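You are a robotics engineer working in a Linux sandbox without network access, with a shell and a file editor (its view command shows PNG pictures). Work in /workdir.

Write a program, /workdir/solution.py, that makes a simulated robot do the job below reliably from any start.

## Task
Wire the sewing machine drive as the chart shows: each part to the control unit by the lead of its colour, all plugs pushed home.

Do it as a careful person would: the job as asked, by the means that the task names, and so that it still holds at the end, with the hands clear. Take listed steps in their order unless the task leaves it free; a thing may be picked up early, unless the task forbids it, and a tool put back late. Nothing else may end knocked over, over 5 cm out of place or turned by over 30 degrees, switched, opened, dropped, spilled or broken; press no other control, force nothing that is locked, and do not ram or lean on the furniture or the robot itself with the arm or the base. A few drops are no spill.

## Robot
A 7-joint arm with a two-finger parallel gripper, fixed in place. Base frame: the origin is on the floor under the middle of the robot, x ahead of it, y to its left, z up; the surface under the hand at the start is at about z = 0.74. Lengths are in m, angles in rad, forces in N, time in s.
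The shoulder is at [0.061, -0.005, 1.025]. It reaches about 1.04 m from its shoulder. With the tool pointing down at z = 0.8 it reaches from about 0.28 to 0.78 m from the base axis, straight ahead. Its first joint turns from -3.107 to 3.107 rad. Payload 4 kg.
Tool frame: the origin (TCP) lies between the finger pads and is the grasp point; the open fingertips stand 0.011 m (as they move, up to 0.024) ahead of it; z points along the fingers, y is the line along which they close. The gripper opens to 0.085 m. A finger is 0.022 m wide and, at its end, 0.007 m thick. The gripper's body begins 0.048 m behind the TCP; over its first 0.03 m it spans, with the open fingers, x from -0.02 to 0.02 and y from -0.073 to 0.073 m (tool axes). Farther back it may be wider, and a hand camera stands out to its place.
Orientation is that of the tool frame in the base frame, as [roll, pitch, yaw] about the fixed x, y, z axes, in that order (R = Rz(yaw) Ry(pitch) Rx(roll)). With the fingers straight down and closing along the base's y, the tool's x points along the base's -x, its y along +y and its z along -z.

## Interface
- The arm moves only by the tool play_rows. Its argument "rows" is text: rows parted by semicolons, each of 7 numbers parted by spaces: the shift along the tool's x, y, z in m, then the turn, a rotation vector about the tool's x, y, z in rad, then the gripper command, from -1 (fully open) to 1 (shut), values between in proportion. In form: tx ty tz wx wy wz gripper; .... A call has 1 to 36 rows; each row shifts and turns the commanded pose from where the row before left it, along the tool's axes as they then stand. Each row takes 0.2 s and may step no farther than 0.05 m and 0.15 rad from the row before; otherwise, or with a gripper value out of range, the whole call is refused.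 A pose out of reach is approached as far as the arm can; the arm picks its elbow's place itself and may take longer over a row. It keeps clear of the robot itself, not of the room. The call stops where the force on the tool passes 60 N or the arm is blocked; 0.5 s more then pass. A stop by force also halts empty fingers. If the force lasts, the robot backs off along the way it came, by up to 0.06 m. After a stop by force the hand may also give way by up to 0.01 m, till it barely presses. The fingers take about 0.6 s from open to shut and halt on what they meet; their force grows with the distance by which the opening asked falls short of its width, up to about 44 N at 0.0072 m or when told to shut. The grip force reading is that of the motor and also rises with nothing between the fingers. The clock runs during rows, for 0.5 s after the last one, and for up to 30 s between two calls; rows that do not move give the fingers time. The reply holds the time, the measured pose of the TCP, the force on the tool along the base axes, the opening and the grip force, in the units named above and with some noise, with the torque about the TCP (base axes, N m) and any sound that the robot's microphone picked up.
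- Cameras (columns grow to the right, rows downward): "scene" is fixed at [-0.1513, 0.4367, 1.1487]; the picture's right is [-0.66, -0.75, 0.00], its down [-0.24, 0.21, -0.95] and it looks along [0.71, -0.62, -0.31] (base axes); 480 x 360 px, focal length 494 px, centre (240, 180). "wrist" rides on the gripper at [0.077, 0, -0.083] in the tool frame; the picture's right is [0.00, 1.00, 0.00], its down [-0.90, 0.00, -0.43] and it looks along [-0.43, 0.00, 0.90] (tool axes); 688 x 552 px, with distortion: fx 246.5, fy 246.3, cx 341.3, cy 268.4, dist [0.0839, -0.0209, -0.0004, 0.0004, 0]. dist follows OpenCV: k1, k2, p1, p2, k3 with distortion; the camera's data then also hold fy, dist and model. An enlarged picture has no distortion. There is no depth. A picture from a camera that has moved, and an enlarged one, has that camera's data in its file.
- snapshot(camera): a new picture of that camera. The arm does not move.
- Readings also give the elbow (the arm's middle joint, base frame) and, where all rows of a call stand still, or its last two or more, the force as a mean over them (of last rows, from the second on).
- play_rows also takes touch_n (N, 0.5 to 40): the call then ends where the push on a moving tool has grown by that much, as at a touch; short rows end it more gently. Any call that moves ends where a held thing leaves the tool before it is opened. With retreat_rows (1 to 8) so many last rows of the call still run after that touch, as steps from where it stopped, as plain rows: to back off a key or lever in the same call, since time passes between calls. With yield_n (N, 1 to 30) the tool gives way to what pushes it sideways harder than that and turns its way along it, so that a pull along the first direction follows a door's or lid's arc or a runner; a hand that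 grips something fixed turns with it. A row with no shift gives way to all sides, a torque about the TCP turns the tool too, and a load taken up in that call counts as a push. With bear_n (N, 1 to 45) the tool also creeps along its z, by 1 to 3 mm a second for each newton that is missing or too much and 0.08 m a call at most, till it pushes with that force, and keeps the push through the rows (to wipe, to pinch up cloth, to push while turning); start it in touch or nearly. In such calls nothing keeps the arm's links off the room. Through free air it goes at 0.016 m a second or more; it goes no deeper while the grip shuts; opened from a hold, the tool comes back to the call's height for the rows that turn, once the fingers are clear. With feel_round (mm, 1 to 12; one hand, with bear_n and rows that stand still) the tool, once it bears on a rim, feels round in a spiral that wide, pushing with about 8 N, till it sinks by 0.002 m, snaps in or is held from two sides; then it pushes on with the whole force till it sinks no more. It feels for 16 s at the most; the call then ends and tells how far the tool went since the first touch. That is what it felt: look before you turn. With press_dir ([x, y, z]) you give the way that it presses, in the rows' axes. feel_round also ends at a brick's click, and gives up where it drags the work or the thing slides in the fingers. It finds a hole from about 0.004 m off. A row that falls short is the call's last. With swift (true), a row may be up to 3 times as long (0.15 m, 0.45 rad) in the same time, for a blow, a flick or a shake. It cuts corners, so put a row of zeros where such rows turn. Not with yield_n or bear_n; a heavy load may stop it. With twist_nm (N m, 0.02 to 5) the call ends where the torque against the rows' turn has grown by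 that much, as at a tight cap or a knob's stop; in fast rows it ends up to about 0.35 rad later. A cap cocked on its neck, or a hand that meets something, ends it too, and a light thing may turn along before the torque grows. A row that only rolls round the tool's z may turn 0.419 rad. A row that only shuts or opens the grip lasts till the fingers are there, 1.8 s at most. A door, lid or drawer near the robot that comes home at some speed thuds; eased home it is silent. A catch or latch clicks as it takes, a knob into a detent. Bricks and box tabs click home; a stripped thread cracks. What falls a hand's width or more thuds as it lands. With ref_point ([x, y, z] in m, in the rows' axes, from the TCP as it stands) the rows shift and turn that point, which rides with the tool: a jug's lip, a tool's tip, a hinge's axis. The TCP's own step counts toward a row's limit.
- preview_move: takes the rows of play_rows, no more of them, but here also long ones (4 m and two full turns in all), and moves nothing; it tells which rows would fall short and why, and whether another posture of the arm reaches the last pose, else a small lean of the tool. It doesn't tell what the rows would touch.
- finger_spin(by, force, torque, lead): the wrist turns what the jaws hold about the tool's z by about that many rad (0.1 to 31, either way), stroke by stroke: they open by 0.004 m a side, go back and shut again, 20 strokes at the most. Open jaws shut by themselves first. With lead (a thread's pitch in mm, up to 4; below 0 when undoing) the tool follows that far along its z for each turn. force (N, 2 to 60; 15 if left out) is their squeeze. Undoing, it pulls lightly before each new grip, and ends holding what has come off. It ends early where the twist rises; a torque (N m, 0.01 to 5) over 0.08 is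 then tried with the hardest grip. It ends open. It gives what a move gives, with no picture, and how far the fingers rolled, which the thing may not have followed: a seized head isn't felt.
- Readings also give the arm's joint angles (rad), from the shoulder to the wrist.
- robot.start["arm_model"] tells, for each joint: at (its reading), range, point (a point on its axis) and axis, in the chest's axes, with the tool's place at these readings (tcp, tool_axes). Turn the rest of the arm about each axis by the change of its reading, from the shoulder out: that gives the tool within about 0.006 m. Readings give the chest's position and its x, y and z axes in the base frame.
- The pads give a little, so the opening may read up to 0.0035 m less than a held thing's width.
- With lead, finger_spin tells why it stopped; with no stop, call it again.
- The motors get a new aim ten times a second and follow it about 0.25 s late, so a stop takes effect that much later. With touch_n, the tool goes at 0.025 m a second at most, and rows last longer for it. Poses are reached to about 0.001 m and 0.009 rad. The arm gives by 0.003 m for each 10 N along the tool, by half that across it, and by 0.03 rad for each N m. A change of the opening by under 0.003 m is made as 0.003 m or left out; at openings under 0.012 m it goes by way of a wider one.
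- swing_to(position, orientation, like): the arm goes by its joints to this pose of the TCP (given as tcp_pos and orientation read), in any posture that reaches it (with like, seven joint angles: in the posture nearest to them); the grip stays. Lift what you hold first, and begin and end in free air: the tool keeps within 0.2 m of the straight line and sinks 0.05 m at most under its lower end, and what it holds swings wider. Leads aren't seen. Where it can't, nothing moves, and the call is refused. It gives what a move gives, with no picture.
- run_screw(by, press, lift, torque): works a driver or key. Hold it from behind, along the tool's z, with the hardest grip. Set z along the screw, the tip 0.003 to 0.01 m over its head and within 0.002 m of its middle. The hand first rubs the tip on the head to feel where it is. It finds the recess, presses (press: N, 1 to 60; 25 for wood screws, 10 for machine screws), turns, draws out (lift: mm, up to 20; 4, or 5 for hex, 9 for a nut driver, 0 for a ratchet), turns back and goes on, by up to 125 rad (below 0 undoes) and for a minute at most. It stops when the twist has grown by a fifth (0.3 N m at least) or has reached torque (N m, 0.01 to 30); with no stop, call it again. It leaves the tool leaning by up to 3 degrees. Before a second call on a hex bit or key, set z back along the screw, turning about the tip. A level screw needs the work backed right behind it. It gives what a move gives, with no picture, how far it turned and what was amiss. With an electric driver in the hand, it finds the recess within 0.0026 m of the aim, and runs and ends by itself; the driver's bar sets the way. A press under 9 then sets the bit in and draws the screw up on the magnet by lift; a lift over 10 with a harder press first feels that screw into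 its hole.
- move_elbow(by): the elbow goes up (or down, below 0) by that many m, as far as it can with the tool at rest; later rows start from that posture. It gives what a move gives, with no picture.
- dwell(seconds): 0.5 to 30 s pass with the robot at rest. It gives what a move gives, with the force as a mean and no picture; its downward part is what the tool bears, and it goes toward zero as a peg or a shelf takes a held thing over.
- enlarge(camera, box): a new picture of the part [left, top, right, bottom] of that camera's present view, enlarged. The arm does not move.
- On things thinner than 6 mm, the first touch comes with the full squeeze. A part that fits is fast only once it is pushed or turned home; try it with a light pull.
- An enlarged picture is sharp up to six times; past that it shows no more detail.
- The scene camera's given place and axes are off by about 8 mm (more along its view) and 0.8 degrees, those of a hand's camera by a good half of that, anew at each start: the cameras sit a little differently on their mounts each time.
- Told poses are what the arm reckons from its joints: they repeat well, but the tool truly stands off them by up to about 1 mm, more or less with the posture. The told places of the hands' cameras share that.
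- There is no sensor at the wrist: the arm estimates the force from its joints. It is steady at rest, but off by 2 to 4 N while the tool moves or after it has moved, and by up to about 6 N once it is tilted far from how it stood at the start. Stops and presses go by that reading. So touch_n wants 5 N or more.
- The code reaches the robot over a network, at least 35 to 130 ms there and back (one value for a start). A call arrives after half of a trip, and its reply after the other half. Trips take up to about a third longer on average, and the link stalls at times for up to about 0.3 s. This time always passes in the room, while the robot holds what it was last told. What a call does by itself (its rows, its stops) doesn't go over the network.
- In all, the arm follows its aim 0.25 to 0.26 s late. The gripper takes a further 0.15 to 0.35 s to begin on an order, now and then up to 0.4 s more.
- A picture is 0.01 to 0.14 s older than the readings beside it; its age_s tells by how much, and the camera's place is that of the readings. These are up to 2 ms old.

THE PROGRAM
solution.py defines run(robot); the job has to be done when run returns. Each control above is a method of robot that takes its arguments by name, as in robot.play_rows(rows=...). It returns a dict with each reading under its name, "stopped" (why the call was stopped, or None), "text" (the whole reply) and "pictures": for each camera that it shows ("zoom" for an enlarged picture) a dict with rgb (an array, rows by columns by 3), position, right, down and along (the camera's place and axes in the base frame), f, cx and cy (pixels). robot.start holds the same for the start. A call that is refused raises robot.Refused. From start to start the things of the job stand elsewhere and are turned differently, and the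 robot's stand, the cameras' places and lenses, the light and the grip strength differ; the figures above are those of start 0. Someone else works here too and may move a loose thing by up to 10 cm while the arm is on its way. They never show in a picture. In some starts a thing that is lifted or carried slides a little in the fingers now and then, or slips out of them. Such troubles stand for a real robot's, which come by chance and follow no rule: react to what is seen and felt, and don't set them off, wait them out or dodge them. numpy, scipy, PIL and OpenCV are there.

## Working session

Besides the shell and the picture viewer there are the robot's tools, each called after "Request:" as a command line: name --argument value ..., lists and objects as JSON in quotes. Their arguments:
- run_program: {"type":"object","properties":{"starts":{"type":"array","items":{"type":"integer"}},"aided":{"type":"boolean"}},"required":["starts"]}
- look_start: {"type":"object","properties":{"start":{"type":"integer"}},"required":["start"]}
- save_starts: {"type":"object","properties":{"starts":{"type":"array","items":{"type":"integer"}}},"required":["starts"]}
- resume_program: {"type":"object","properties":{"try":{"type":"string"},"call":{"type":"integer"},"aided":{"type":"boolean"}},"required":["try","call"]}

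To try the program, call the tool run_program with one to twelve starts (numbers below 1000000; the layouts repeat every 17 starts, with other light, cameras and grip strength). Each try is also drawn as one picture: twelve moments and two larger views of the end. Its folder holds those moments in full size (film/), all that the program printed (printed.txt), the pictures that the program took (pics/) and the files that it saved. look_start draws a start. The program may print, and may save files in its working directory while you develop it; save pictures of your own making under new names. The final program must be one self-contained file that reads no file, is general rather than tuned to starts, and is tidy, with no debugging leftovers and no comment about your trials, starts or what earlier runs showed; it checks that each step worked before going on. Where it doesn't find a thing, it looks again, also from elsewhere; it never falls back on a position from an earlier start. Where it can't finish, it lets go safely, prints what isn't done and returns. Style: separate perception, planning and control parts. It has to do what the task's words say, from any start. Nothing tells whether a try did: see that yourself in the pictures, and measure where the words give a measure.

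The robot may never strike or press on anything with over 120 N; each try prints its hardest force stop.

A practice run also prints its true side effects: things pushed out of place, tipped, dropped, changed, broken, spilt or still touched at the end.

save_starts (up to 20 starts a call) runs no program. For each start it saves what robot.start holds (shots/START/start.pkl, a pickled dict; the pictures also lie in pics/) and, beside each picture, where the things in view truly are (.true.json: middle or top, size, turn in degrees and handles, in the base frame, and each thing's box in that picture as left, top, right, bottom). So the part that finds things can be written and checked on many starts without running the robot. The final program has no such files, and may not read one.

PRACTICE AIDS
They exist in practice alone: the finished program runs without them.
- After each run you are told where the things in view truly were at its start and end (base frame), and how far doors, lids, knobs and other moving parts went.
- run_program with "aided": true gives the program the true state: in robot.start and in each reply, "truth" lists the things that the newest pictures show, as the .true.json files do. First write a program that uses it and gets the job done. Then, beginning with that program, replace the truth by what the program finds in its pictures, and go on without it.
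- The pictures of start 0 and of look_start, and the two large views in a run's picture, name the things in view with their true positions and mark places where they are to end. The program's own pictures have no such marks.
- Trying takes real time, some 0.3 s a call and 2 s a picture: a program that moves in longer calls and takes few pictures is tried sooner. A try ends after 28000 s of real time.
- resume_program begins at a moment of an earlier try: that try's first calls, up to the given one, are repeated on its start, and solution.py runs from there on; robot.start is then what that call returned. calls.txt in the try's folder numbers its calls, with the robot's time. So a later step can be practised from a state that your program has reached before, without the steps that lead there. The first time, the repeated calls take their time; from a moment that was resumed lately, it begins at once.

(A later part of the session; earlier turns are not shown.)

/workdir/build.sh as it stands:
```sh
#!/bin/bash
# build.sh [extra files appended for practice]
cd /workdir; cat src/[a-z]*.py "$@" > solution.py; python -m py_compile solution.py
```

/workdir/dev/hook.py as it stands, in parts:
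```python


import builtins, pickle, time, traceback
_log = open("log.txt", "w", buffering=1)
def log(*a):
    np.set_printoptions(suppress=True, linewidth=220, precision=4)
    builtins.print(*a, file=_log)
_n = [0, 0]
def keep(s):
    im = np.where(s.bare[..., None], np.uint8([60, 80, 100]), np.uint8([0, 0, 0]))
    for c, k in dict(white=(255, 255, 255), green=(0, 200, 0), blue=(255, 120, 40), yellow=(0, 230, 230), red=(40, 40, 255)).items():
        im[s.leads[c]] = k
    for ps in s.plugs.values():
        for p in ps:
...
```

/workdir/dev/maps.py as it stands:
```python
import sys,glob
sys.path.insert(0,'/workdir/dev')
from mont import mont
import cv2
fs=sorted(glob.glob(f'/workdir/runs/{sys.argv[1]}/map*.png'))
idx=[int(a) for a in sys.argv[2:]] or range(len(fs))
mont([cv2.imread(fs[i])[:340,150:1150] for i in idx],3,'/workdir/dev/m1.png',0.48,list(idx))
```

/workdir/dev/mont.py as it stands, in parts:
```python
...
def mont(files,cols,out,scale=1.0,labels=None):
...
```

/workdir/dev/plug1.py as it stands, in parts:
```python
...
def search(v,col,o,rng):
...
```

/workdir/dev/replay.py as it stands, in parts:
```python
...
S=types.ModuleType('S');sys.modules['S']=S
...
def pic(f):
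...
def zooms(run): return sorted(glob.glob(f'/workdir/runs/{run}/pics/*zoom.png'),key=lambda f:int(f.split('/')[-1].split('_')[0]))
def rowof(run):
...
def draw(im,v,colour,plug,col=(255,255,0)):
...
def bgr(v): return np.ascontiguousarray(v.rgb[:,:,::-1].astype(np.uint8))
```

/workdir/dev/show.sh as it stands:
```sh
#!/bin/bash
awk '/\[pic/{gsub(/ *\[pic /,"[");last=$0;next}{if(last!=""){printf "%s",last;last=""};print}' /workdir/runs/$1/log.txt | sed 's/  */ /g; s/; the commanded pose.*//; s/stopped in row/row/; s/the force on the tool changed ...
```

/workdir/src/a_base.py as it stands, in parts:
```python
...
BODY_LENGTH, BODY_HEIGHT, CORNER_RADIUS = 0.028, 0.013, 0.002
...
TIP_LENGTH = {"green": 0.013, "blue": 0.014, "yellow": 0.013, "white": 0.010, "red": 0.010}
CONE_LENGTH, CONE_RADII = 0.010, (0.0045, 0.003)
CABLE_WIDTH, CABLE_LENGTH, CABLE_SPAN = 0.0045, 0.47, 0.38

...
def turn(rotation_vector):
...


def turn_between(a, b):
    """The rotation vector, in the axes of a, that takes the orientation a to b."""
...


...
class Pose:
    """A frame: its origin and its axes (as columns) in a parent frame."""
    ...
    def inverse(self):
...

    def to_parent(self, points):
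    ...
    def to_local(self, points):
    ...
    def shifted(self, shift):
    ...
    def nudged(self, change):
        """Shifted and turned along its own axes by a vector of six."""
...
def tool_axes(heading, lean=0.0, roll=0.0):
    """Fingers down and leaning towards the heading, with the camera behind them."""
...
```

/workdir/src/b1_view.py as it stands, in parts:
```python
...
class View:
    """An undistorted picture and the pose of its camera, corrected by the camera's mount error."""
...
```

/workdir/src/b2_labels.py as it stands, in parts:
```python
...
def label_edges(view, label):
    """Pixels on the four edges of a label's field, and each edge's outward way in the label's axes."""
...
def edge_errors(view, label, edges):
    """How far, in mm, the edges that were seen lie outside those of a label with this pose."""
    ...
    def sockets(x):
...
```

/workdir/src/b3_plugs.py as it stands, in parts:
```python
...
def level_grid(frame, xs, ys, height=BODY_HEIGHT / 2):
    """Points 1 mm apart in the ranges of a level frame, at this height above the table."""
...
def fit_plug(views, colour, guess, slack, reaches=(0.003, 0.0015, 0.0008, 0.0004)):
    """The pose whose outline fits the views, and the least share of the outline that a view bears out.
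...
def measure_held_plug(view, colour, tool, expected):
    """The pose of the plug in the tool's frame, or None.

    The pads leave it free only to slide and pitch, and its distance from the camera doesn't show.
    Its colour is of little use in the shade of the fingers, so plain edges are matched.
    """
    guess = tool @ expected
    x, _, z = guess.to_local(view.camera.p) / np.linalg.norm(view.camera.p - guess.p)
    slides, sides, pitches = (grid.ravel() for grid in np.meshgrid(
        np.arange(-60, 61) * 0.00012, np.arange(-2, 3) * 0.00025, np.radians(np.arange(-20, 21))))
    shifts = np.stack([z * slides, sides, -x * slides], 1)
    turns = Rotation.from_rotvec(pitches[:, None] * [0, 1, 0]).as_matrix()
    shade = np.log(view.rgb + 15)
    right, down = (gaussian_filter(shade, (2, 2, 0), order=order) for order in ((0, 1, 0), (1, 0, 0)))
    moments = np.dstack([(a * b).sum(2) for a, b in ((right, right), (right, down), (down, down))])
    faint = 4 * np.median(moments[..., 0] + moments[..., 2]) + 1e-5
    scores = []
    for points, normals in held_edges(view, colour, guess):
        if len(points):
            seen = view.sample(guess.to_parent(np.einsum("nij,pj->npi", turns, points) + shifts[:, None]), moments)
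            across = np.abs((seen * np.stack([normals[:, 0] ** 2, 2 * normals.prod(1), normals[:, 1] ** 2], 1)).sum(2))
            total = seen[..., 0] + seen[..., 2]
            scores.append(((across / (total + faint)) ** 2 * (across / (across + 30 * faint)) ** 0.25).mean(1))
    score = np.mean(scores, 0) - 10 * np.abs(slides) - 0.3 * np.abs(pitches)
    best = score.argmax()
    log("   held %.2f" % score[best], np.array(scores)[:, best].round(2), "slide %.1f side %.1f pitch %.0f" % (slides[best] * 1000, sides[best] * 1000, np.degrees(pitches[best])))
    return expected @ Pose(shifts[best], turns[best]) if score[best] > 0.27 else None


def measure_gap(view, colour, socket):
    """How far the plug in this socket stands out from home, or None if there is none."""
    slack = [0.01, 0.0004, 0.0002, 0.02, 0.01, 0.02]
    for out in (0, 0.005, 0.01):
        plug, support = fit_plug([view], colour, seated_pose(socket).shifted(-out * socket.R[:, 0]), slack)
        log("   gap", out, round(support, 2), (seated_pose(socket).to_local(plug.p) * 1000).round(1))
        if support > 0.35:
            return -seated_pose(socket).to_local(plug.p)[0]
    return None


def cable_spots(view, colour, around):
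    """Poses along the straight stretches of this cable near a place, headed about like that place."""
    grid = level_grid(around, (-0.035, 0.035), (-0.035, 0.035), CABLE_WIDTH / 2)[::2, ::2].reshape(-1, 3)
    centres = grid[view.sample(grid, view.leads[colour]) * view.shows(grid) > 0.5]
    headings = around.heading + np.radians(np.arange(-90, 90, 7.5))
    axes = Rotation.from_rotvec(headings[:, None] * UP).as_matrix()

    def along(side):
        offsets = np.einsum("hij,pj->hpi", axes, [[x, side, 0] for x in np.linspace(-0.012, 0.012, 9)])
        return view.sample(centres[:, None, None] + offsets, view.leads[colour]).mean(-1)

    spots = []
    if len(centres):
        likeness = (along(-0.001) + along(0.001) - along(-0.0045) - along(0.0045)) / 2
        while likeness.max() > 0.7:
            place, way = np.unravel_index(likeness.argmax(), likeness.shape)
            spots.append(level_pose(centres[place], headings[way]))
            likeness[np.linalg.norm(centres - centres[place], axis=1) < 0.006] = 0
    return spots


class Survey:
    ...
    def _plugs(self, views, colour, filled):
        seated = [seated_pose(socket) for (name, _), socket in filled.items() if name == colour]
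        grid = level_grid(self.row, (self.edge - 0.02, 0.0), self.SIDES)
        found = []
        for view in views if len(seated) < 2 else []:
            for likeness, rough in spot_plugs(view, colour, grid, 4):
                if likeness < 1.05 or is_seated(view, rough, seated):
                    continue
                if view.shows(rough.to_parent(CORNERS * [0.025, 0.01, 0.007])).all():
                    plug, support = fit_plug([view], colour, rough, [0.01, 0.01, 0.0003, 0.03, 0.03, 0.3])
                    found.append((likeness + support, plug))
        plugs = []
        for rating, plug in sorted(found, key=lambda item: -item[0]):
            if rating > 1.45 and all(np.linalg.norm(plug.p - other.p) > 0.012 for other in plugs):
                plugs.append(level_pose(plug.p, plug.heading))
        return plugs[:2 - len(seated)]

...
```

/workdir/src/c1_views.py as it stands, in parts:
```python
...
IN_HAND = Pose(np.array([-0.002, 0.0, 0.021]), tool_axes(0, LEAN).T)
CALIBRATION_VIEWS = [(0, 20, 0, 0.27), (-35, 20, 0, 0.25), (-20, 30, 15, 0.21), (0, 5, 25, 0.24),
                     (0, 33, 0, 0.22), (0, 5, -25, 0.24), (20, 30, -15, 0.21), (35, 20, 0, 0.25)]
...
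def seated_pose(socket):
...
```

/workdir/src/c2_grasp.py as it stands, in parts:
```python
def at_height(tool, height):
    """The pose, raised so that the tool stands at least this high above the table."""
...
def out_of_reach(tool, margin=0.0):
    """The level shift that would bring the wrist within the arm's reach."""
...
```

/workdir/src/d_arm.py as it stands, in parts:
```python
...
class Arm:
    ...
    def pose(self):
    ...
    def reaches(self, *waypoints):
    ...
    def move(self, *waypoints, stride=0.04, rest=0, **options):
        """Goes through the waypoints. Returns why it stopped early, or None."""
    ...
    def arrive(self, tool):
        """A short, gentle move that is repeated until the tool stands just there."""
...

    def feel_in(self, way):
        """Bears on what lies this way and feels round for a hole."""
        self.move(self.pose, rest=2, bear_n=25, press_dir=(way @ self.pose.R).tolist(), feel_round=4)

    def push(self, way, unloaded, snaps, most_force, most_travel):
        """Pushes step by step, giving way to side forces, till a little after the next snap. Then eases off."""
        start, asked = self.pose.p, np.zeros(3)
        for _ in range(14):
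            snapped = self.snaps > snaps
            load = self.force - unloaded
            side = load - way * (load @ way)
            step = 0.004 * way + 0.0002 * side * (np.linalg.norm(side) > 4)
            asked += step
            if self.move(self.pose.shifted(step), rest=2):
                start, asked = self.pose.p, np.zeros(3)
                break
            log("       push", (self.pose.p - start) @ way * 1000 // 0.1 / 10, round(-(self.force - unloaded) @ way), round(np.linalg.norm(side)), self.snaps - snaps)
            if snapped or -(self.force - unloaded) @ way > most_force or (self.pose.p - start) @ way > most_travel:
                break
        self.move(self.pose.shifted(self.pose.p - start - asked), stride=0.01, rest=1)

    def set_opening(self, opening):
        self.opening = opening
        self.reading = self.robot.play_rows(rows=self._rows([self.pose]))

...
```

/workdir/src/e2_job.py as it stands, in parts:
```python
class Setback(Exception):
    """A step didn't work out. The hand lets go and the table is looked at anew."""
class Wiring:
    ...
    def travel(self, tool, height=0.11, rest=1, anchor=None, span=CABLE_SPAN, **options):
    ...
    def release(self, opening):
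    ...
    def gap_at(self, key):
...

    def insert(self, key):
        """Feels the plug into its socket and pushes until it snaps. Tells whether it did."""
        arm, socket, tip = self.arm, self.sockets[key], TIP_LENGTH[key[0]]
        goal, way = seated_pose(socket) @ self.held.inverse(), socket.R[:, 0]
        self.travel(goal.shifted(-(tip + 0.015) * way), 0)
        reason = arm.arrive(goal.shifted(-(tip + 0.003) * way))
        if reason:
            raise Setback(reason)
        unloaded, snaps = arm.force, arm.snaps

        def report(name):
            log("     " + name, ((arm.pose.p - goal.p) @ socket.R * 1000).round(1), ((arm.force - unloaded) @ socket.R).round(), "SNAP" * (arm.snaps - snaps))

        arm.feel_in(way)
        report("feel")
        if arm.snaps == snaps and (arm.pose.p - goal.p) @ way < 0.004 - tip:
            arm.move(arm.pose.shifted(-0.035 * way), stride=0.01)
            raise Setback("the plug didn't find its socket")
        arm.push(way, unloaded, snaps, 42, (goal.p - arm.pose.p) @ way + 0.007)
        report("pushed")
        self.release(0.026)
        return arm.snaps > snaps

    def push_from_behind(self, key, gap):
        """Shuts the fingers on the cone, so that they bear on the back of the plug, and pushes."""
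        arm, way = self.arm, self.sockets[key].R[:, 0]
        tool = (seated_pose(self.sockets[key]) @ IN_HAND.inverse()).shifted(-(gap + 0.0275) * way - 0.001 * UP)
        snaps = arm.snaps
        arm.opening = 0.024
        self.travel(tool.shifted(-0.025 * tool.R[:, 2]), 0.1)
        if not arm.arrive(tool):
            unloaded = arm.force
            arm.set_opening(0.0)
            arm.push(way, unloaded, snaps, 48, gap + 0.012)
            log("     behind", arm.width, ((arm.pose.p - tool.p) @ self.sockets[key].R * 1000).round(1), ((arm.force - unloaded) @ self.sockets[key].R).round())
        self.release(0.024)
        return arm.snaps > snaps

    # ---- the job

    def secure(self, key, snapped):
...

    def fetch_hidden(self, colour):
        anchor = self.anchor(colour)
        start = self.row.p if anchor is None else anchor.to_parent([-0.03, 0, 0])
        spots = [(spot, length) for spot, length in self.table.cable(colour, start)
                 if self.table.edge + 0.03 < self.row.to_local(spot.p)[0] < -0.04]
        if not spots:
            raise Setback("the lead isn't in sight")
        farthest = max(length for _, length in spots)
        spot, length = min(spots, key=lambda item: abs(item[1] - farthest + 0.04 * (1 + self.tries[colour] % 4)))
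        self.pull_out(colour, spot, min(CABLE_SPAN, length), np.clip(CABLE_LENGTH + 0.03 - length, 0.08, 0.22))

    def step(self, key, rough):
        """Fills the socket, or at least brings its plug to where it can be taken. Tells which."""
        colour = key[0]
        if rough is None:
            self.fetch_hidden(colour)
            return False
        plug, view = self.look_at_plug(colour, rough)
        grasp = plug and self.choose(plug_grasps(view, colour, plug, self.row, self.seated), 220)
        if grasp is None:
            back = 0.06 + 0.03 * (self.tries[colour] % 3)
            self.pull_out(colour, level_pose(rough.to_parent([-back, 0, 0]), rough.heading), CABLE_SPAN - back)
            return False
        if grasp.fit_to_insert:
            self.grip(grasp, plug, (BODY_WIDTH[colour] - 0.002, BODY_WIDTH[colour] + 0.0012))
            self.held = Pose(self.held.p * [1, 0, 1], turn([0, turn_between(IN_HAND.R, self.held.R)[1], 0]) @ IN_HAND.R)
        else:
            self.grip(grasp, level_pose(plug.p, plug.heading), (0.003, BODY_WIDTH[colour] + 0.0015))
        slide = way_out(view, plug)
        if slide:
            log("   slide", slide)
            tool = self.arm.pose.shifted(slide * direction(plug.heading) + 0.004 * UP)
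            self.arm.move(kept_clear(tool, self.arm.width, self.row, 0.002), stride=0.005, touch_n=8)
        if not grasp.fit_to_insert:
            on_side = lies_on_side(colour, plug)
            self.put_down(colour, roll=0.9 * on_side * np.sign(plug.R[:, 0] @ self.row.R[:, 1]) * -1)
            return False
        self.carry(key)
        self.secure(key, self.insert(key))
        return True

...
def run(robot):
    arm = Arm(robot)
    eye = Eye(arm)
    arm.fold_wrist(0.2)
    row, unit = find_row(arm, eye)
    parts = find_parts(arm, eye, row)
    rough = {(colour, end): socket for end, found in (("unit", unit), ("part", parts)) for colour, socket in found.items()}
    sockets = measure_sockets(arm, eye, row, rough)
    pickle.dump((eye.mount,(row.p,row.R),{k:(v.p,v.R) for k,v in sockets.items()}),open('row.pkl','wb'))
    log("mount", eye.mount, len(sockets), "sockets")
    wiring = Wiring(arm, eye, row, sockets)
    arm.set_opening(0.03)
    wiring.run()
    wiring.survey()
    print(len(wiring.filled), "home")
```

```bash
cd /workdir && python - <<'EOF'
def sub(p,a,b,new):
    s=open(p).read(); i=s.index(a); j=s.index(b,i) if b else len(s)
    open(p,'w').write(s[:i]+new+s[j:])
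def rep(p,a,b):
    s=open(p).read(); assert a in s,(p,a); open(p,'w').write(s.replace(a,b))
open('src/b2_labels.py','a').write('''

def realigned(view, socket):
    """The socket, shifted level to where this view shows it. A plug may hide some of its label."""
    for _ in range(2):
        edges = label_edges(view, socket)
        if len(edges[0]) >= 16:
            shift = least_squares(lambda x: edge_errors(view, socket.shifted([*x, 0]), edges), [0, 0],
                                  loss="cauchy", f_scale=0.1, x_scale="jac").x
            socket = socket.shifted([*np.clip(shift, -0.001, 0.001), 0])
    return socket
''')
sub('src/b3_plugs.py','def measure_gap(','def cable_spots(','''def measure_gap(view, colour, socket):
    """How far the plug in this socket stands out from home, or None if there is none."""
    home = seated_pose(realigned(view, socket))
    fits = [fit_plug([view], colour, home.shifted(-out * home.R[:, 0]), [0.01, 0.0004, 0.0002, 0.02, 0.01, 0.03])
            for out in (0, 0.005, 0.01)]
    plug, support = max(fits, key=lambda fit: fit[1])
    log("   gap 0 %.2f" % support, (home.to_local(plug.p) * 1000).round(1))
    return -home.to_local(plug.p)[0] if support > 0.3 else None


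''')
sub('src/d_arm.py','    def feel_in(','    def set_opening(','''    def feel_in(self, way):
        """Bears on what lies this way and feels round for a hole."""
        self.move(self.pose, rest=2, bear_n=12, press_dir=(way @ self.pose.R).tolist(), feel_round=4)

    def push(self, way, unloaded, most_travel):
        """Pushes step by step up to the full force, or until the wrist gives way, and eases off again.

        Each step also takes back what the load has bent the tool off its line.
        """
        start, asked, forces, travels = self.pose, np.zeros(6), [0, 0], [0, 0]
        while forces[-1] < PUSH_FORCE and travels[-1] < most_travel:
            step = np.append(start.p + (travels[-1] + 0.004) * way - self.pose.p,
                             0.8 * self.pose.R @ turn_between(self.pose.R, start.R))
            asked += step
            if self.move(Pose(self.pose.p + step[:3], turn(step[3:]) @ self.pose.R), rest=2):
                return
            forces.append(-(self.force - unloaded) @ way)
            travels.append((self.pose.p - start.p) @ way)
            if forces[-1] > 15 and forces[-1] - forces[-3] < 3 and travels[-1] - travels[-3] < 0.0015 or len(forces) > 20:
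                break
        log("       push", *["%.1f:%.0f" % (t * 1000, f) for t, f in zip(travels[2:], forces[2:])])
        self.move(Pose(2 * self.pose.p - start.p - asked[:3], turn(-asked[3:]) @ self.pose.R), stride=0.01, rest=1)

''')
rep('src/a_base.py','CABLE_WIDTH, CABLE_LENGTH','PUSH_FORCE, HOME_GAP = 46, 0.0007\nCABLE_WIDTH, CABLE_LENGTH')
open('src/c1_views.py','a').write('''

def pushing_pose(socket, gap, lean, roll):
    """The pose with the front corners of the fingers just behind a plug that stands out by the gap."""
    axes = tool_axes(socket.heading, lean, roll)
    return Pose(socket.to_parent([-gap - BODY_LENGTH - 0.003, 0, 0]) - axes @ [-0.011, 0, 0.021], axes)
''')
rep('src/c1_views.py','CALIBRATION_VIEWS =','PUSHING_TILTS = np.radians([(38, 0), (30, -14), (30, 14), (20, 0)])\nCALIBRATION_VIEWS =')
sub('src/e2_job.py','    def insert(','    def fetch_hidden(','''    def insert(self, key):
        """Puts the plug into its socket, feeling round if it meets the rim, and pushes it in."""
        arm, socket, tip = self.arm, self.sockets[key], TIP_LENGTH[key[0]]
        goal, way = seated_pose(socket) @ self.held.inverse(), socket.R[:, 0]

        def entered():
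            return (arm.pose.p - goal.p) @ way > 0.003 - tip

        def report(name):
            log("     " + name, ((arm.pose.p - goal.p) @ socket.R * 1000).round(1), ((arm.force - unloaded) @ socket.R).round(), "SNAP" * (arm.snaps - snaps))

        self.travel(goal.shifted(-(tip + 0.015) * way), 0)
        reason = arm.arrive(goal.shifted(-(tip + 0.003) * way))
        if reason:
            raise Setback(reason)
        unloaded, snaps = arm.force, arm.snaps
        arm.move(goal.shifted(-0.002 * way), stride=0.002, rest=2, touch_n=8)
        report("touch")
        if not entered():
            arm.feel_in(way)
            report("feel")
        if not entered():
            arm.move(arm.pose.shifted(-0.035 * way), stride=0.01)
            raise Setback("the plug didn't find its socket")
        arm.push(way, unloaded, (goal.p - arm.pose.p) @ way + 0.005)
        report("pushed")
        self.release(0.026)

    def push_from_behind(self, key, tool, gap):
        """Shuts the fingers on the cone, so that they bear on the back of the plug, and pushes."""
        arm = self.arm
        arm.opening = 0.02
        self.travel(tool.shifted(-0.025 * tool.R[:, 2]), 0.1)
        if not arm.arrive(tool):
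            unloaded, snaps = arm.force, arm.snaps
            arm.set_opening(0.0)
            if 0.005 < arm.width < 0.011:
                arm.push(self.sockets[key].R[:, 0], unloaded, gap + 0.008)
            log("     behind", arm.width, ((arm.pose.p - tool.p) @ self.sockets[key].R * 1000).round(1), ((arm.force - unloaded) @ self.sockets[key].R).round(), "SNAP" * (arm.snaps - snaps))
        self.release(0.02)

    # ---- the job

    def secure(self, key):
        """Looks whether the plug is home. If not, pushes with the hand leaning, where the wrist is stronger."""
        gap, allowed = self.gap_at(key), HOME_GAP
        for lean, roll in PUSHING_TILTS:
            if gap is None or gap < allowed:
                break
            tool = pushing_pose(self.sockets[key], gap, lean, roll)
            if not out_of_reach(tool).any() and self.arm.reaches(at_height(tool, 0.1), tool):
                self.push_from_behind(key, tool, gap)
                gap, allowed = self.gap_at(key), allowed + 0.0002
        log("   RESULT", key, gap and round(gap * 1000, 1))
        if gap is None:
            self.filled.pop(key, None)
            raise Setback("the plug isn't in its socket")
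        self.filled[key] = gap < allowed

    def inspect(self):
        for key in sorted(self.filled, key=lambda key: self.row.to_local(self.sockets[key].p)[1]):
            self.secure(key)

''')
rep('src/e2_job.py','        self.secure(key, self.insert(key))','        self.insert(key)\n        self.secure(key)')
rep('src/e2_job.py','print(len(wiring.filled), "home")','print(sum(wiring.filled.values()), "home of", len(wiring.filled))')
EOF
python dev/t6.py 020_start0 63 64 65 69 70 71; dev/show.sh 020_start0 | grep -A6 "STEP ('white', 'part')" | head -20; python dev/maps.py 020_start0 5 6 7 8 9 12; cp dev/m1.png dev/m2.png; python dev/t6.py 020_start0 63 64 65 69 70 71
```

```text
STEP ('white', 'part')
[64] measure white [0.28 0.29] [ 0.2591 -0.4351 0.7451] [-16.2 5.9 89.1]
[65] SETBACK no way to grip the cable
[68]survey t=408 b[(-225,-97,72),(-270,-95,79)] y[(-204,-17,-105),(-159,-28,-104)] w[(-65,153,-81),(-311,-305,90)]
 order white blue yellow {'white': {'green'}}
STEP ('white', 'unit')
[70] measure white [0.44 0.3 ] [ 0.2588 -0.4358 0.7556] [ -4.3 23.3 -89.4]
--
STEP ('white', 'part')
[83] measure white [0.87 0.87] [0.4339 0.0046 0.7453] [ -0.1 -0.4 -93.5]
 grasp cost 94 direct True open 23 [0. 0. 0.] down [1. 1. 1.] [ 0.3 0.1 -0.3]
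 low carry
 stop: row 15: touch
 SETBACK row 15: touch
 put down at [ -99. -177. 6.] -41
--
STEP ('white', 'part')
[88] measure white [0.94 0.94] [ 0.4394 -0.2495 0.7465] [ -0. 5.8 -84. ]
 grasp cost 10 direct True open 23 [-6. 0. 0.] down [ 0. -1. 1.] [-0.2 0.8 -0.1]
 low carry
```

View /workdir/dev/m1.png

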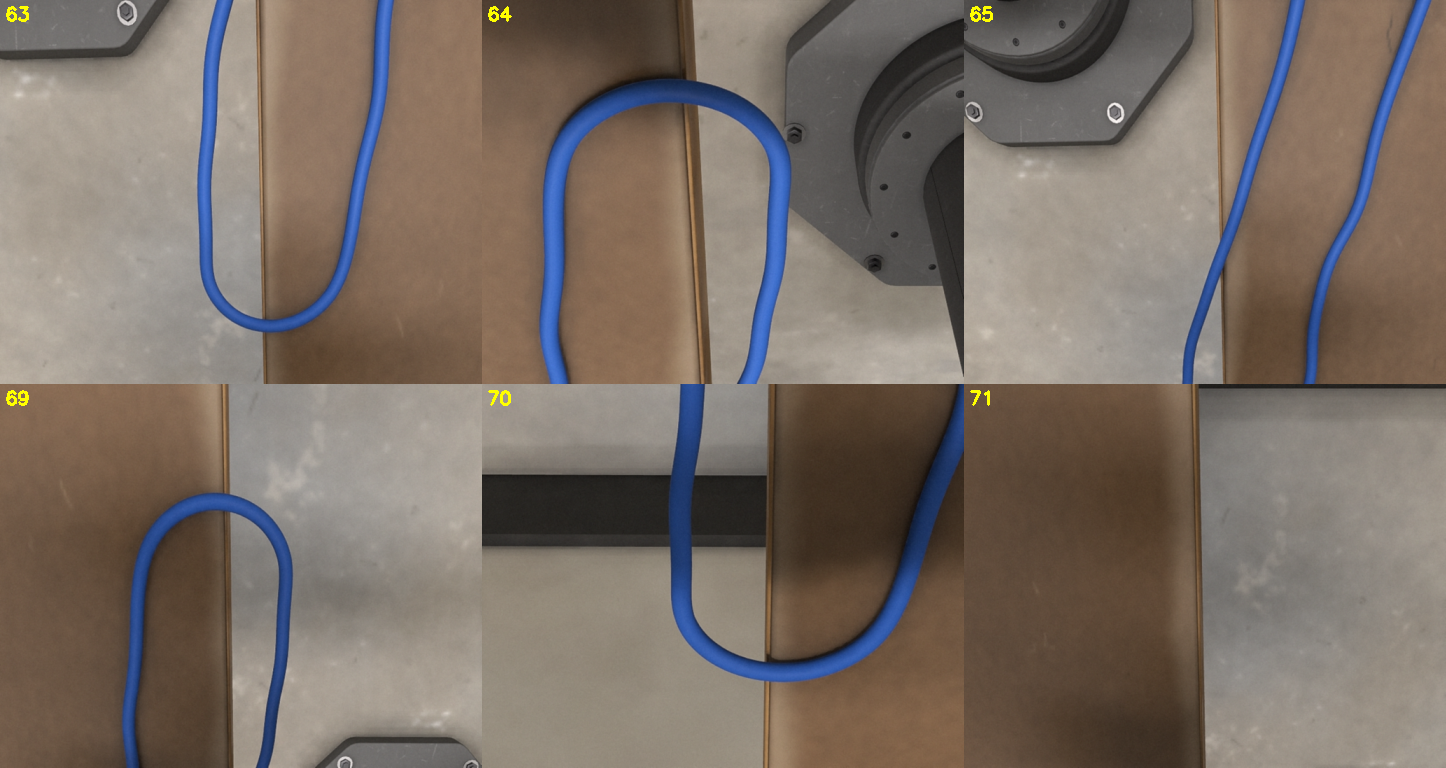

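```bash
cd /workdir && cat > dev/ed.py <<'EOF'
def sub(p,a,b,new):
    s=open(p).read(); i=s.index(a); j=s.index(b,i) if b else len(s)
    open(p,'w').write(s[:i]+new+s[j:])
def rep(p,a,b):
    s=open(p).read(); assert a in s,(p,a); open(p,'w').write(s.replace(a,b))
EOF
python - <<'EOF'
import sys; sys.path.insert(0,'dev')
from ed import *
rep('src/b3_plugs.py','''level_grid(self.row, (self.edge - 0.02, 0.0), self.SIDES)''','''level_grid(self.row, (self.edge + (0.004 if colour == "white" else -0.02), 0.0), self.SIDES)''')
EOF
cat > dev/t13.py <<'EOF'
from replay import *
import re,time
def helds(run):
    last=None;out=[];c=None
    for l in open(f'runs/{run}/log.txt'):
        m=re.search(r'\[pic (\d+)',l)
        if m: last=int(m.group(1))
        m=re.search(r"STEP \('(\w+)'",l)
        if m: c=m.group(1)
        if l.startswith('   held '): out.append((last,c,l.strip()))
    return out
def toolof(v): return v.told @ S.Pose(S.CAMERA_PLACE,S.Rotation.from_matrix(S.CAMERA_AXES).as_matrix()).inverse()
if __name__=='__main__':
  run='020_start13';Z=zooms(run);m,row,so=rowof(run)
  v=S.View(pic(Z[88]),m);tool=toolof(v);ims=[]
  S.log=print
  for p in (0,-20,-35,-50):
    e=S.IN_HAND.nudged(np.array([0,0,0,0,np.radians(p),0]))
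    h=S.measure_held_plug(v,'yellow',tool,e)
    im=bgr(v)
    if h: draw(im,v,'yellow',tool@h)
    ims.append(im)
  mont(ims,4,'dev/m1.png',0.55,list('abcd'))
EOF
python dev/t13.py
```

```text
   held 0.47 [0.81 0.56 0.84 0.02] slide -6.7 side 0.2 pitch -3
   held 0.37 [0.79 0.51 0.72 0.  ] slide -7.2 side 0.2 pitch 12
   held 0.32 [0.03 0.73 0.8  0.  ] slide -7.1 side 0.2 pitch 0
   held 0.35 [0.67 0.54 0.75 0.  ] slide -7.1 side 0.2 pitch -13
```

View /workdir/dev/m1.png

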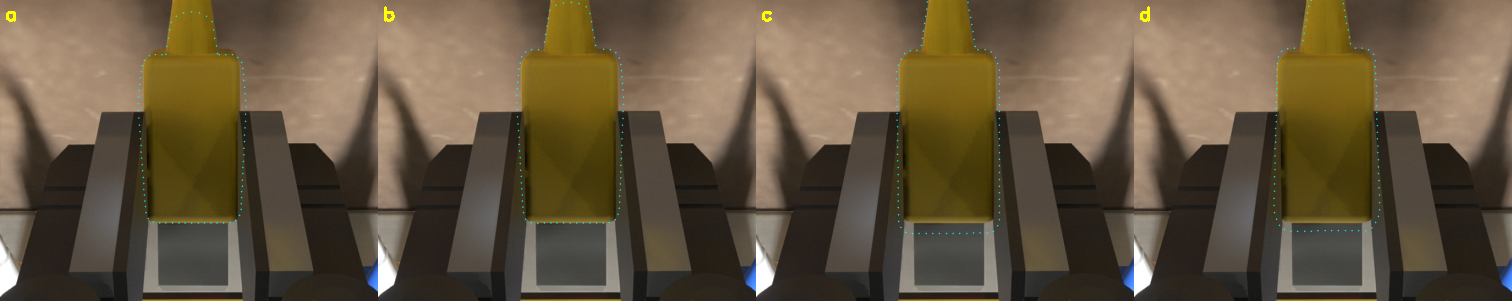

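```bash
cd /workdir && cat > dev/t14.py <<'EOF'
import sys;sys.path.insert(0,'dev')
from t13 import *
for run in sys.argv[1:]:
    print(run,*[ '%s:%s'%(c[0],re.sub(r' +',' ',re.sub(r'held |slide |side [-.0-9]+ pitch|\[[\d. ]+ (?=[\d.]+ *\])|\]','',l))) +' |' for i,c,l in helds(run)])
EOF
python dev/t14.py 019_start0 019_start13 019_start4 020_start0 020_start13 020_start4
```

```text
019_start0 w:0.61 0.18 0.6 0 | w:0.44 0.38 -0.1 1 | w:0.76 0.25 0.4 0 | w:0.39 0.03 0.1 0 | r:0.51 0.43 1.9 0 | r:0.80 0.57 -0.7 1 | r:0.58 0.13 0.5 0 | g:0.28 0.01 0.6 1 | y:0.72 0.48 0.6 2 | y:0.74 0.4 -0.1 0 | y:0.67 0.1 0.4 0 | y:0.69 0.12 0.0 0 | b:0.37 0.41 1.9 4 | b:0.77 0.41 -0.2 -2 | b:0.55 0.36 -0.5 0 | b:0.78 0.36 0.0 -1 | g:0.50 0.08 0.7 0 | g:0.71 0.4 0.5 2 | g:0.62 0.19 0.2 -2 | g:0.66 0.06 0.1 0 | r:0.49 0.11 1.6 0 |
019_start13 g:0.60 0.07 0.1 2 | g:0.50 0.24 0.5 -3 | y:0.71 0.45 1.2 2 | y:0.75 0.56 -1.0 -1 | y:0.72 0.48 1.2 -1 | y:0.78 0.58 -0.2 0 | b:0.63 0.06 0.4 2 | b:0.69 0.34 0.5 1 | b:0.65 0.24 1.3 0 | b:0.38 0.27 0.1 -1 |
019_start4 r:0.52 0.26 0.5 2 | r:0.82 0.61 0.2 1 | r:0.65 0.15 1.4 0 | r:0.75 0.31 -0.2 1 | g:0.49 0.11 0.6 1 | g:0.74 0.23 -0.5 0 | g:0.60 0.2 1.2 1 | g:0.75 0.48 -0.4 1 | y:0.74 0.32 0.6 1 | y:0.77 0.46 0.2 1 | y:0.73 0.27 0.8 1 | y:0.54 0.19 0.5 0 | b:0.57 0.13 0.5 1 | b:0.66 0.08 -0.4 1 | w:0.72 0.31 0.7 2 | w:0.40 0.14 0.1 -1 |
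020_start0 g:0.57 0.15 1.4 2 | g:0.76 0.39 0.1 -2 | r:0.75 0.34 0.6 2 | r:0.77 0.45 1.1 2 | w:0.46 0.13 1.0 -1 | w:0.47 0.04 -0.2 -5 | b:0.72 0.23 0.6 0 | b:0.71 0.46 0.7 1 | y:0.65 0.48 -1.7 2 | y:0.65 0.33 -0.8 2 |
020_start13 g:0.62 0.26 0.6 4 | g:0.74 0.5 1.4 -5 | w:0.52 0.16 0.4 1 | w:0.46 0.09 -0.1 0 | b:0.69 0.23 1.3 1 | b:0.66 0.27 2.6 2 | r:0.73 0.44 2.4 0 | r:0.70 0.24 1.4 2 | y:0.49 0.01 -4.0 -4 | y:0.69 0.28 0.6 1 | y:0.71 0.37 1.1 1 |
020_start4 g:0.69 0.4 0.2 2 | g:0.77 0.54 0.7 2 | w:0.47 0.16 0.6 1 | w:0.56 0.26 0.6 2 | b:0.70 0.16 0.5 1 | b:0.77 0.41 1.1 2 | r:0.75 0.49 0.8 1 | r:0.74 0.41 0.7 3 | y:0.69 0.28 0.7 2 | y:0.74 0.4 -0.4 1 |
```

```bash
cd /workdir && python - <<'EOF'
import sys; sys.path.insert(0,'dev')
from ed import *
rep('src/b3_plugs.py','''    return expected @ Pose(shifts[best], turns[best]) if score[best] > 0.27 else None''','''    steady = -0.003 < slides[best] < 0.004 and abs(pitches[best]) < 0.2
    return expected @ Pose(shifts[best], turns[best]) if steady and score[best] > 0.27 else None''')
rep('src/b3_plugs.py','''"""The pose of the plug in the tool's frame, or None.''','''"""The pose of the plug in the tool's frame, or None if it is gone or has shifted too far.''')
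EOF
./build.sh dev/hook.py
```

```text
(no output)
```

Request:
run_program --starts '[4,1,2,3,7,10]'

```text
start 4: the program ran to its end; ended at 1277 s after 1087 calls; force stops 0; side effects: none; picture: runs/023_start4/film.png
truly, at the start (base frame, m): green lead middle [0.637, 0.114, 0.745]; green plug middle [0.513, 0.188, 0.747], turned 50.0 degrees; green plug middle [0.533, 0.198, 0.751], turned 65.0 degrees; blue lead middle [0.585, 0.022, 0.743]; blue plug middle [0.468, 0.102, 0.746], turned 46.0 degrees; blue plug middle [0.499, 0.135, 0.746], turned 46.0 degrees; yellow lead middle [0.327, 0.313, 0.743]; yellow plug middle [0.406, 0.196, 0.746], turned -136.0 degrees; yellow plug middle [0.44, 0.228, 0.746], turned -136.0 degrees; white lead middle [0.354, 0.441, 0.743]; white plug middle [0.46, 0.349, 0.746], turned -121.0 degrees; white plug middle [0.484, 0.389, 0.746], turned -121.0 degrees; red lead middle [0.579, 0.166, 0.743]; red plug middle [0.496, 0.28, 0.746], turned 26.0 degrees; red plug middle [0.539, 0.297, 0.746], turned 31.0 degrees
truly, at the end (base frame, m): green lead middle [0.319, 0.485, 0.758]; green plug middle [0.322, 0.612, 0.782], turned -45.0 degrees; green plug middle [0.499, 0.435, 0.782], turned -46.0 degrees; blue lead middle [0.385, 0.359, 0.76]; blue plug middle [0.428, 0.506, 0.782], turned -45.0 degrees; blue plug middle [0.529, 0.405, 0.782], turned -45.0 degrees; yellow lead middle [0.534, 0.213, 0.763]; yellow plug middle [0.683, 0.252, 0.782], turned -45.0 degrees; yellow plug middle [0.559, 0.375, 0.782], turned -44.0 degrees; white lead middle [0.63, 0.164, 0.78]; white plug middle [0.587, 0.344, 0.782], turned 135.0 degrees; white plug middle [0.815, 0.116, 0.782], turned -46.0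 degrees; red lead middle [0.602, 0.16, 0.773]; red plug middle [0.617, 0.315, 0.782], turned 135.0 degrees; red plug middle [0.752, 0.18, 0.782], turned -46.0 degrees
10 home of 10

start 1: the program ran to its end; ended at 1120 s after 714 calls; force stops 1, the hardest at 68 N; side effects: none; picture: runs/023_start1/film.png
truly, at the start (base frame, m): green lead middle [0.473, -0.532, 0.744]; green plug middle [0.448, -0.388, 0.746], turned 0.0 degrees; green plug middle [0.503, -0.396, 0.747], turned 2.0 degrees; blue lead middle [0.305, -0.31, 0.743]; blue plug middle [0.31, -0.168, 0.746], turned -12.0 degrees; blue plug middle [0.355, -0.177, 0.746], turned -12.0 degrees; yellow lead middle [0.304, 0.168, 0.743]; yellow plug middle [0.348, 0.033, 0.746], turned -152.0 degrees; yellow plug middle [0.388, 0.055, 0.746], turned -152.0 degrees; white lead middle [0.46, 0.015, 0.743]; white plug middle [0.483, -0.125, 0.746], turned -154.0 degrees; white plug middle [0.524, -0.105, 0.746], turned -154.0 degrees; red lead middle [0.493, -0.384, 0.743]; red plug middle [0.461, -0.249, 0.746], turned 3.0 degrees; red plug middle [0.507, -0.244, 0.746], turned 3.0 degrees
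truly, at the end (base frame, m): green lead middle [0.439, 0.078, 0.758]; green plug middle [0.56, 0.205, 0.782], turned -90.0 degrees; green plug middle [0.56, -0.046, 0.782], turned -91.0 degrees; blue lead middle [0.426, -0.019, 0.761]; blue plug middle [0.561, 0.055, 0.782], turned -90.0 degrees; blue plug middle [0.561, -0.088, 0.782], turned -90.0 degrees; yellow lead middle [0.441, -0.258, 0.764]; yellow plug middle [0.56, -0.305, 0.782], turned -90.0 degrees; yellow plug middle [0.56, -0.13, 0.782], turned -90.0 degrees; white lead middle [0.456, -0.326, 0.765]; white plug middle [0.559, -0.495, 0.782], turned 90.0 degrees; white plug middle [0.559, -0.172, 0.782], turned -89.0 degrees; red lead middle [0.448, -0.314, 0.76]; red plug middle [0.559, -0.214, 0.782], turned -90.0 degrees; red plug middle [0.559, -0.405, 0.782], turned -91.0 degrees
10 home of 10

start 2: the program ran to its end; ended at 961 s after 629 calls; force stops 1, the hardest at 60 N; side effects: none; picture: runs/023_start2/film.png
truly, at the start (base frame, m): green lead middle [0.702, 0.005, 0.743]; green plug middle [0.574, 0.066, 0.746], turned 55.0 degrees; green plug middle [0.601, 0.103, 0.746], turned 55.0 degrees; blue lead middle [0.549, 0.191, 0.743]; blue plug middle [0.408, 0.214, 0.746], turned 71.0 degrees; blue plug middle [0.423, 0.257, 0.746], turned 71.0 degrees; yellow lead middle [0.254, 0.291, 0.743]; yellow plug middle [0.325, 0.168, 0.746], turned -141.0 degrees; yellow plug middle [0.36, 0.197, 0.746], turned -141.0 degrees; white lead middle [0.323, 0.512, 0.743]; white plug middle [0.398, 0.393, 0.746], turned -139.0 degrees; white plug middle [0.432, 0.424, 0.746], turned -139.0 degrees; red lead middle [0.628, 0.178, 0.744]; red plug middle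 [0.499, 0.215, 0.746], turned 73.0 degrees; red plug middle [0.512, 0.259, 0.746], turned 73.0 degrees
truly, at the end (base frame, m): green lead middle [0.321, 0.43, 0.758]; green plug middle [0.287, 0.576, 0.782], turned -44.0 degrees; green plug middle [0.464, 0.399, 0.782], turned -44.0 degrees; blue lead middle [0.39, 0.306, 0.762]; blue plug middle [0.393, 0.471, 0.782], turned -44.0 degrees; blue plug middle [0.494, 0.37, 0.782], turned -44.0 degrees; yellow lead middle [0.494, 0.185, 0.759]; yellow plug middle [0.647, 0.216, 0.782], turned -45.0 degrees; yellow plug middle [0.523, 0.34, 0.782], turned -45.0 degrees; white lead middle [0.588, 0.125, 0.76]; white plug middle [0.78, 0.08, 0.781], turned -45.0 degrees; white plug middle [0.552, 0.309, 0.781], turned -45.0 degrees; red lead middle [0.608, 0.142, 0.765]; red plug middle [0.582, 0.279, 0.782], turned 135.0 degrees; red plug middle [0.717, 0.144, 0.782], turned -45.0 degrees
10 home of 10

start 3: the program ran to its end; ended at 1329 s after 858 calls; force stops 0; side effects: none; picture: runs/023_start3/film.png
truly, at the start (base frame, m): green lead middle [0.716, -0.047, 0.744]; green plug middle [0.612, 0.042, 0.746], turned 40.0 degrees; green plug middle [0.631, 0.069, 0.746], turned 40.0 degrees; blue lead middle [0.679, -0.083, 0.743]; blue plug middle [0.549, -0.028, 0.746], turned 58.0 degrees; blue plug middle [0.573, 0.011, 0.746], turned 52.0 degrees; yellow lead middle [0.399, 0.296, 0.743]; yellow plug middle [0.478, 0.178, 0.746], turned -136.0 degrees; yellow plug middle [0.511, 0.21, 0.746], turned -136.0 degrees; white lead middle [0.32, 0.504, 0.743]; white plug middle [0.387, 0.38, 0.746], turned -142.0 degrees; white plug middle [0.423, 0.409, 0.746], turned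 -142.0 degrees; red lead middle [0.771, 0.027, 0.743]; red plug middle [0.654, 0.103, 0.746], turned 48.0 degrees; red plug middle [0.685, 0.137, 0.746], turned 48.0 degrees
truly, at the end (base frame, m): green lead middle [0.372, 0.344, 0.758]; green plug middle [0.357, 0.506, 0.782], turned -45.0 degrees; green plug middle [0.535, 0.328, 0.782], turned -46.0 degrees; blue lead middle [0.42, 0.253, 0.76]; blue plug middle [0.464, 0.4, 0.782], turned -45.0 degrees; blue plug middle [0.565, 0.299, 0.782], turned -45.0 degrees; yellow lead middle [0.572, 0.106, 0.758]; yellow plug middle [0.718, 0.145, 0.782], turned -43.0 degrees; yellow plug middle [0.594, 0.269, 0.782], turned -44.0 degrees; white lead middle [0.695, 0.101, 0.772]; white plug middle [0.623, 0.238, 0.782], turned -45.0 degrees; white plug middle [0.85, 0.01, 0.781], turned -28.0 degrees; red lead middle [0.651, 0.069, 0.758]; red plug middle [0.652, 0.208, 0.782], turned -46.0 degrees; red plug middle [0.787, 0.073, 0.782], turned -46.0 degrees
10 home of 10

start 7: the program ran to its end; ended at 1022 s after 675 calls; force stops 1, the hardest at 60 N; side effects: none; picture: runs/023_start7/film.png
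truly, at the start (base frame, m): green lead middle [0.678, -0.026, 0.744]; green plug middle [0.568, 0.066, 0.746], turned 42.0 degrees; green plug middle [0.606, 0.095, 0.747], turned 39.0 degrees; blue lead middle [0.585, -0.013, 0.743]; blue plug middle [0.463, 0.045, 0.746], turned 68.0 degrees; blue plug middle [0.481, 0.087, 0.746], turned 68.0 degrees; yellow lead middle [0.248, 0.242, 0.743]; yellow plug middle [0.372, 0.173, 0.746], turned -110.0 degrees; yellow plug middle [0.387, 0.217, 0.746], turned -110.0 degrees; white lead middle [0.369, 0.316, 0.743]; white plug middle [0.475, 0.224, 0.746], turned -121.0 degrees; white plug middle [0.499, 0.264, 0.746], turned -121.0 degrees; red lead middle [0.649, 0.107, 0.743]; red plug middle [0.574, 0.22, 0.746], turned 21.0 degrees; red plug middle [0.613, 0.246, 0.746], turned 21.0 degrees
truly, at the end (base frame, m): green lead middle [0.354, 0.4, 0.758]; green plug middle [0.321, 0.541, 0.781], turned -45.0 degrees; green plug middle [0.499, 0.364, 0.782], turned -46.0 degrees; blue lead middle [0.374, 0.301, 0.761]; blue plug middle [0.428, 0.436, 0.782], turned -45.0 degrees; blue plug middle [0.529, 0.335, 0.782], turned -45.0 degrees; yellow lead middle [0.528, 0.148, 0.76]; yellow plug middle [0.683, 0.181, 0.781], turned -45.0 degrees; yellow plug middle [0.559, 0.304, 0.782], turned -45.0 degrees; white lead middle [0.624, 0.084, 0.763]; white plug middle [0.816, 0.045, 0.782], turned -46.0 degrees; white plug middle [0.587, 0.274, 0.782], turned -44.0 degrees; red lead middle [0.593, 0.086, 0.757]; red plug middle [0.617, 0.244, 0.782], turned -45.0 degrees; red plug middle [0.752, 0.109, 0.782], turned -46.0 degrees
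10 home of 10

start 10: the program ran to its end; ended at 1062 s after 736 calls; force stops 0; side effects: none; picture: runs/023_start10/film.png
truly, at the start (base frame, m): green lead middle [0.709, 0.079, 0.743]; green plug middle [0.58, 0.137, 0.746], turned 57.0 degrees; green plug middle [0.605, 0.175, 0.746], turned 57.0 degrees; blue lead middle [0.518, 0.076, 0.743]; blue plug middle [0.478, 0.212, 0.746], turned 7.0 degrees; blue plug middle [0.523, 0.218, 0.746], turned 7.0 degrees; yellow lead middle [0.192, 0.511, 0.744]; yellow plug middle [0.248, 0.381, 0.746], turned -148.0 degrees; yellow plug middle [0.285, 0.405, 0.746], turned -146.0 degrees; white lead middle [0.244, 0.554, 0.744]; white plug middle [0.361, 0.47, 0.746], turned -116.0 degrees; white plug middle [0.373, 0.515, 0.746], turned -123.0 degrees; red lead middle [0.648, 0.15, 0.747]; red plug middle [0.558, 0.253, 0.746], turned 34.0 degrees; red plug middle [0.596, 0.279, 0.746], turned 34.0 degrees
truly, at the end (base frame, m): green lead middle [0.404, 0.423, 0.773]; green plug middle [0.322, 0.611, 0.782], turned -43.0 degrees; green plug middle [0.499, 0.434, 0.782], turned -46.0 degrees; blue lead middle [0.398, 0.366, 0.761]; blue plug middle [0.428, 0.506, 0.782], turned -44.0 degrees; blue plug middle [0.529, 0.405, 0.782], turned -46.0 degrees; yellow lead middle [0.527, 0.222, 0.755]; yellow plug middle [0.682, 0.252, 0.782], turned -46.0 degrees; yellow plug middle [0.559, 0.375, 0.782], turned -44.0 degrees; white lead middle [0.455, 0.339, 0.752]; white plug middle [0.451, 0.483, 0.746], turned 19.0 degrees; white plug middle [0.576, 0.243, 0.75], turned -89.0 degrees; red lead middle [0.583, 0.259, 0.771]; red plug middle [0.617, 0.315, 0.782], turned 71.0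 degrees; red plug middle [0.751, 0.18, 0.782], turned -48.0 degrees
8 home of 8
```

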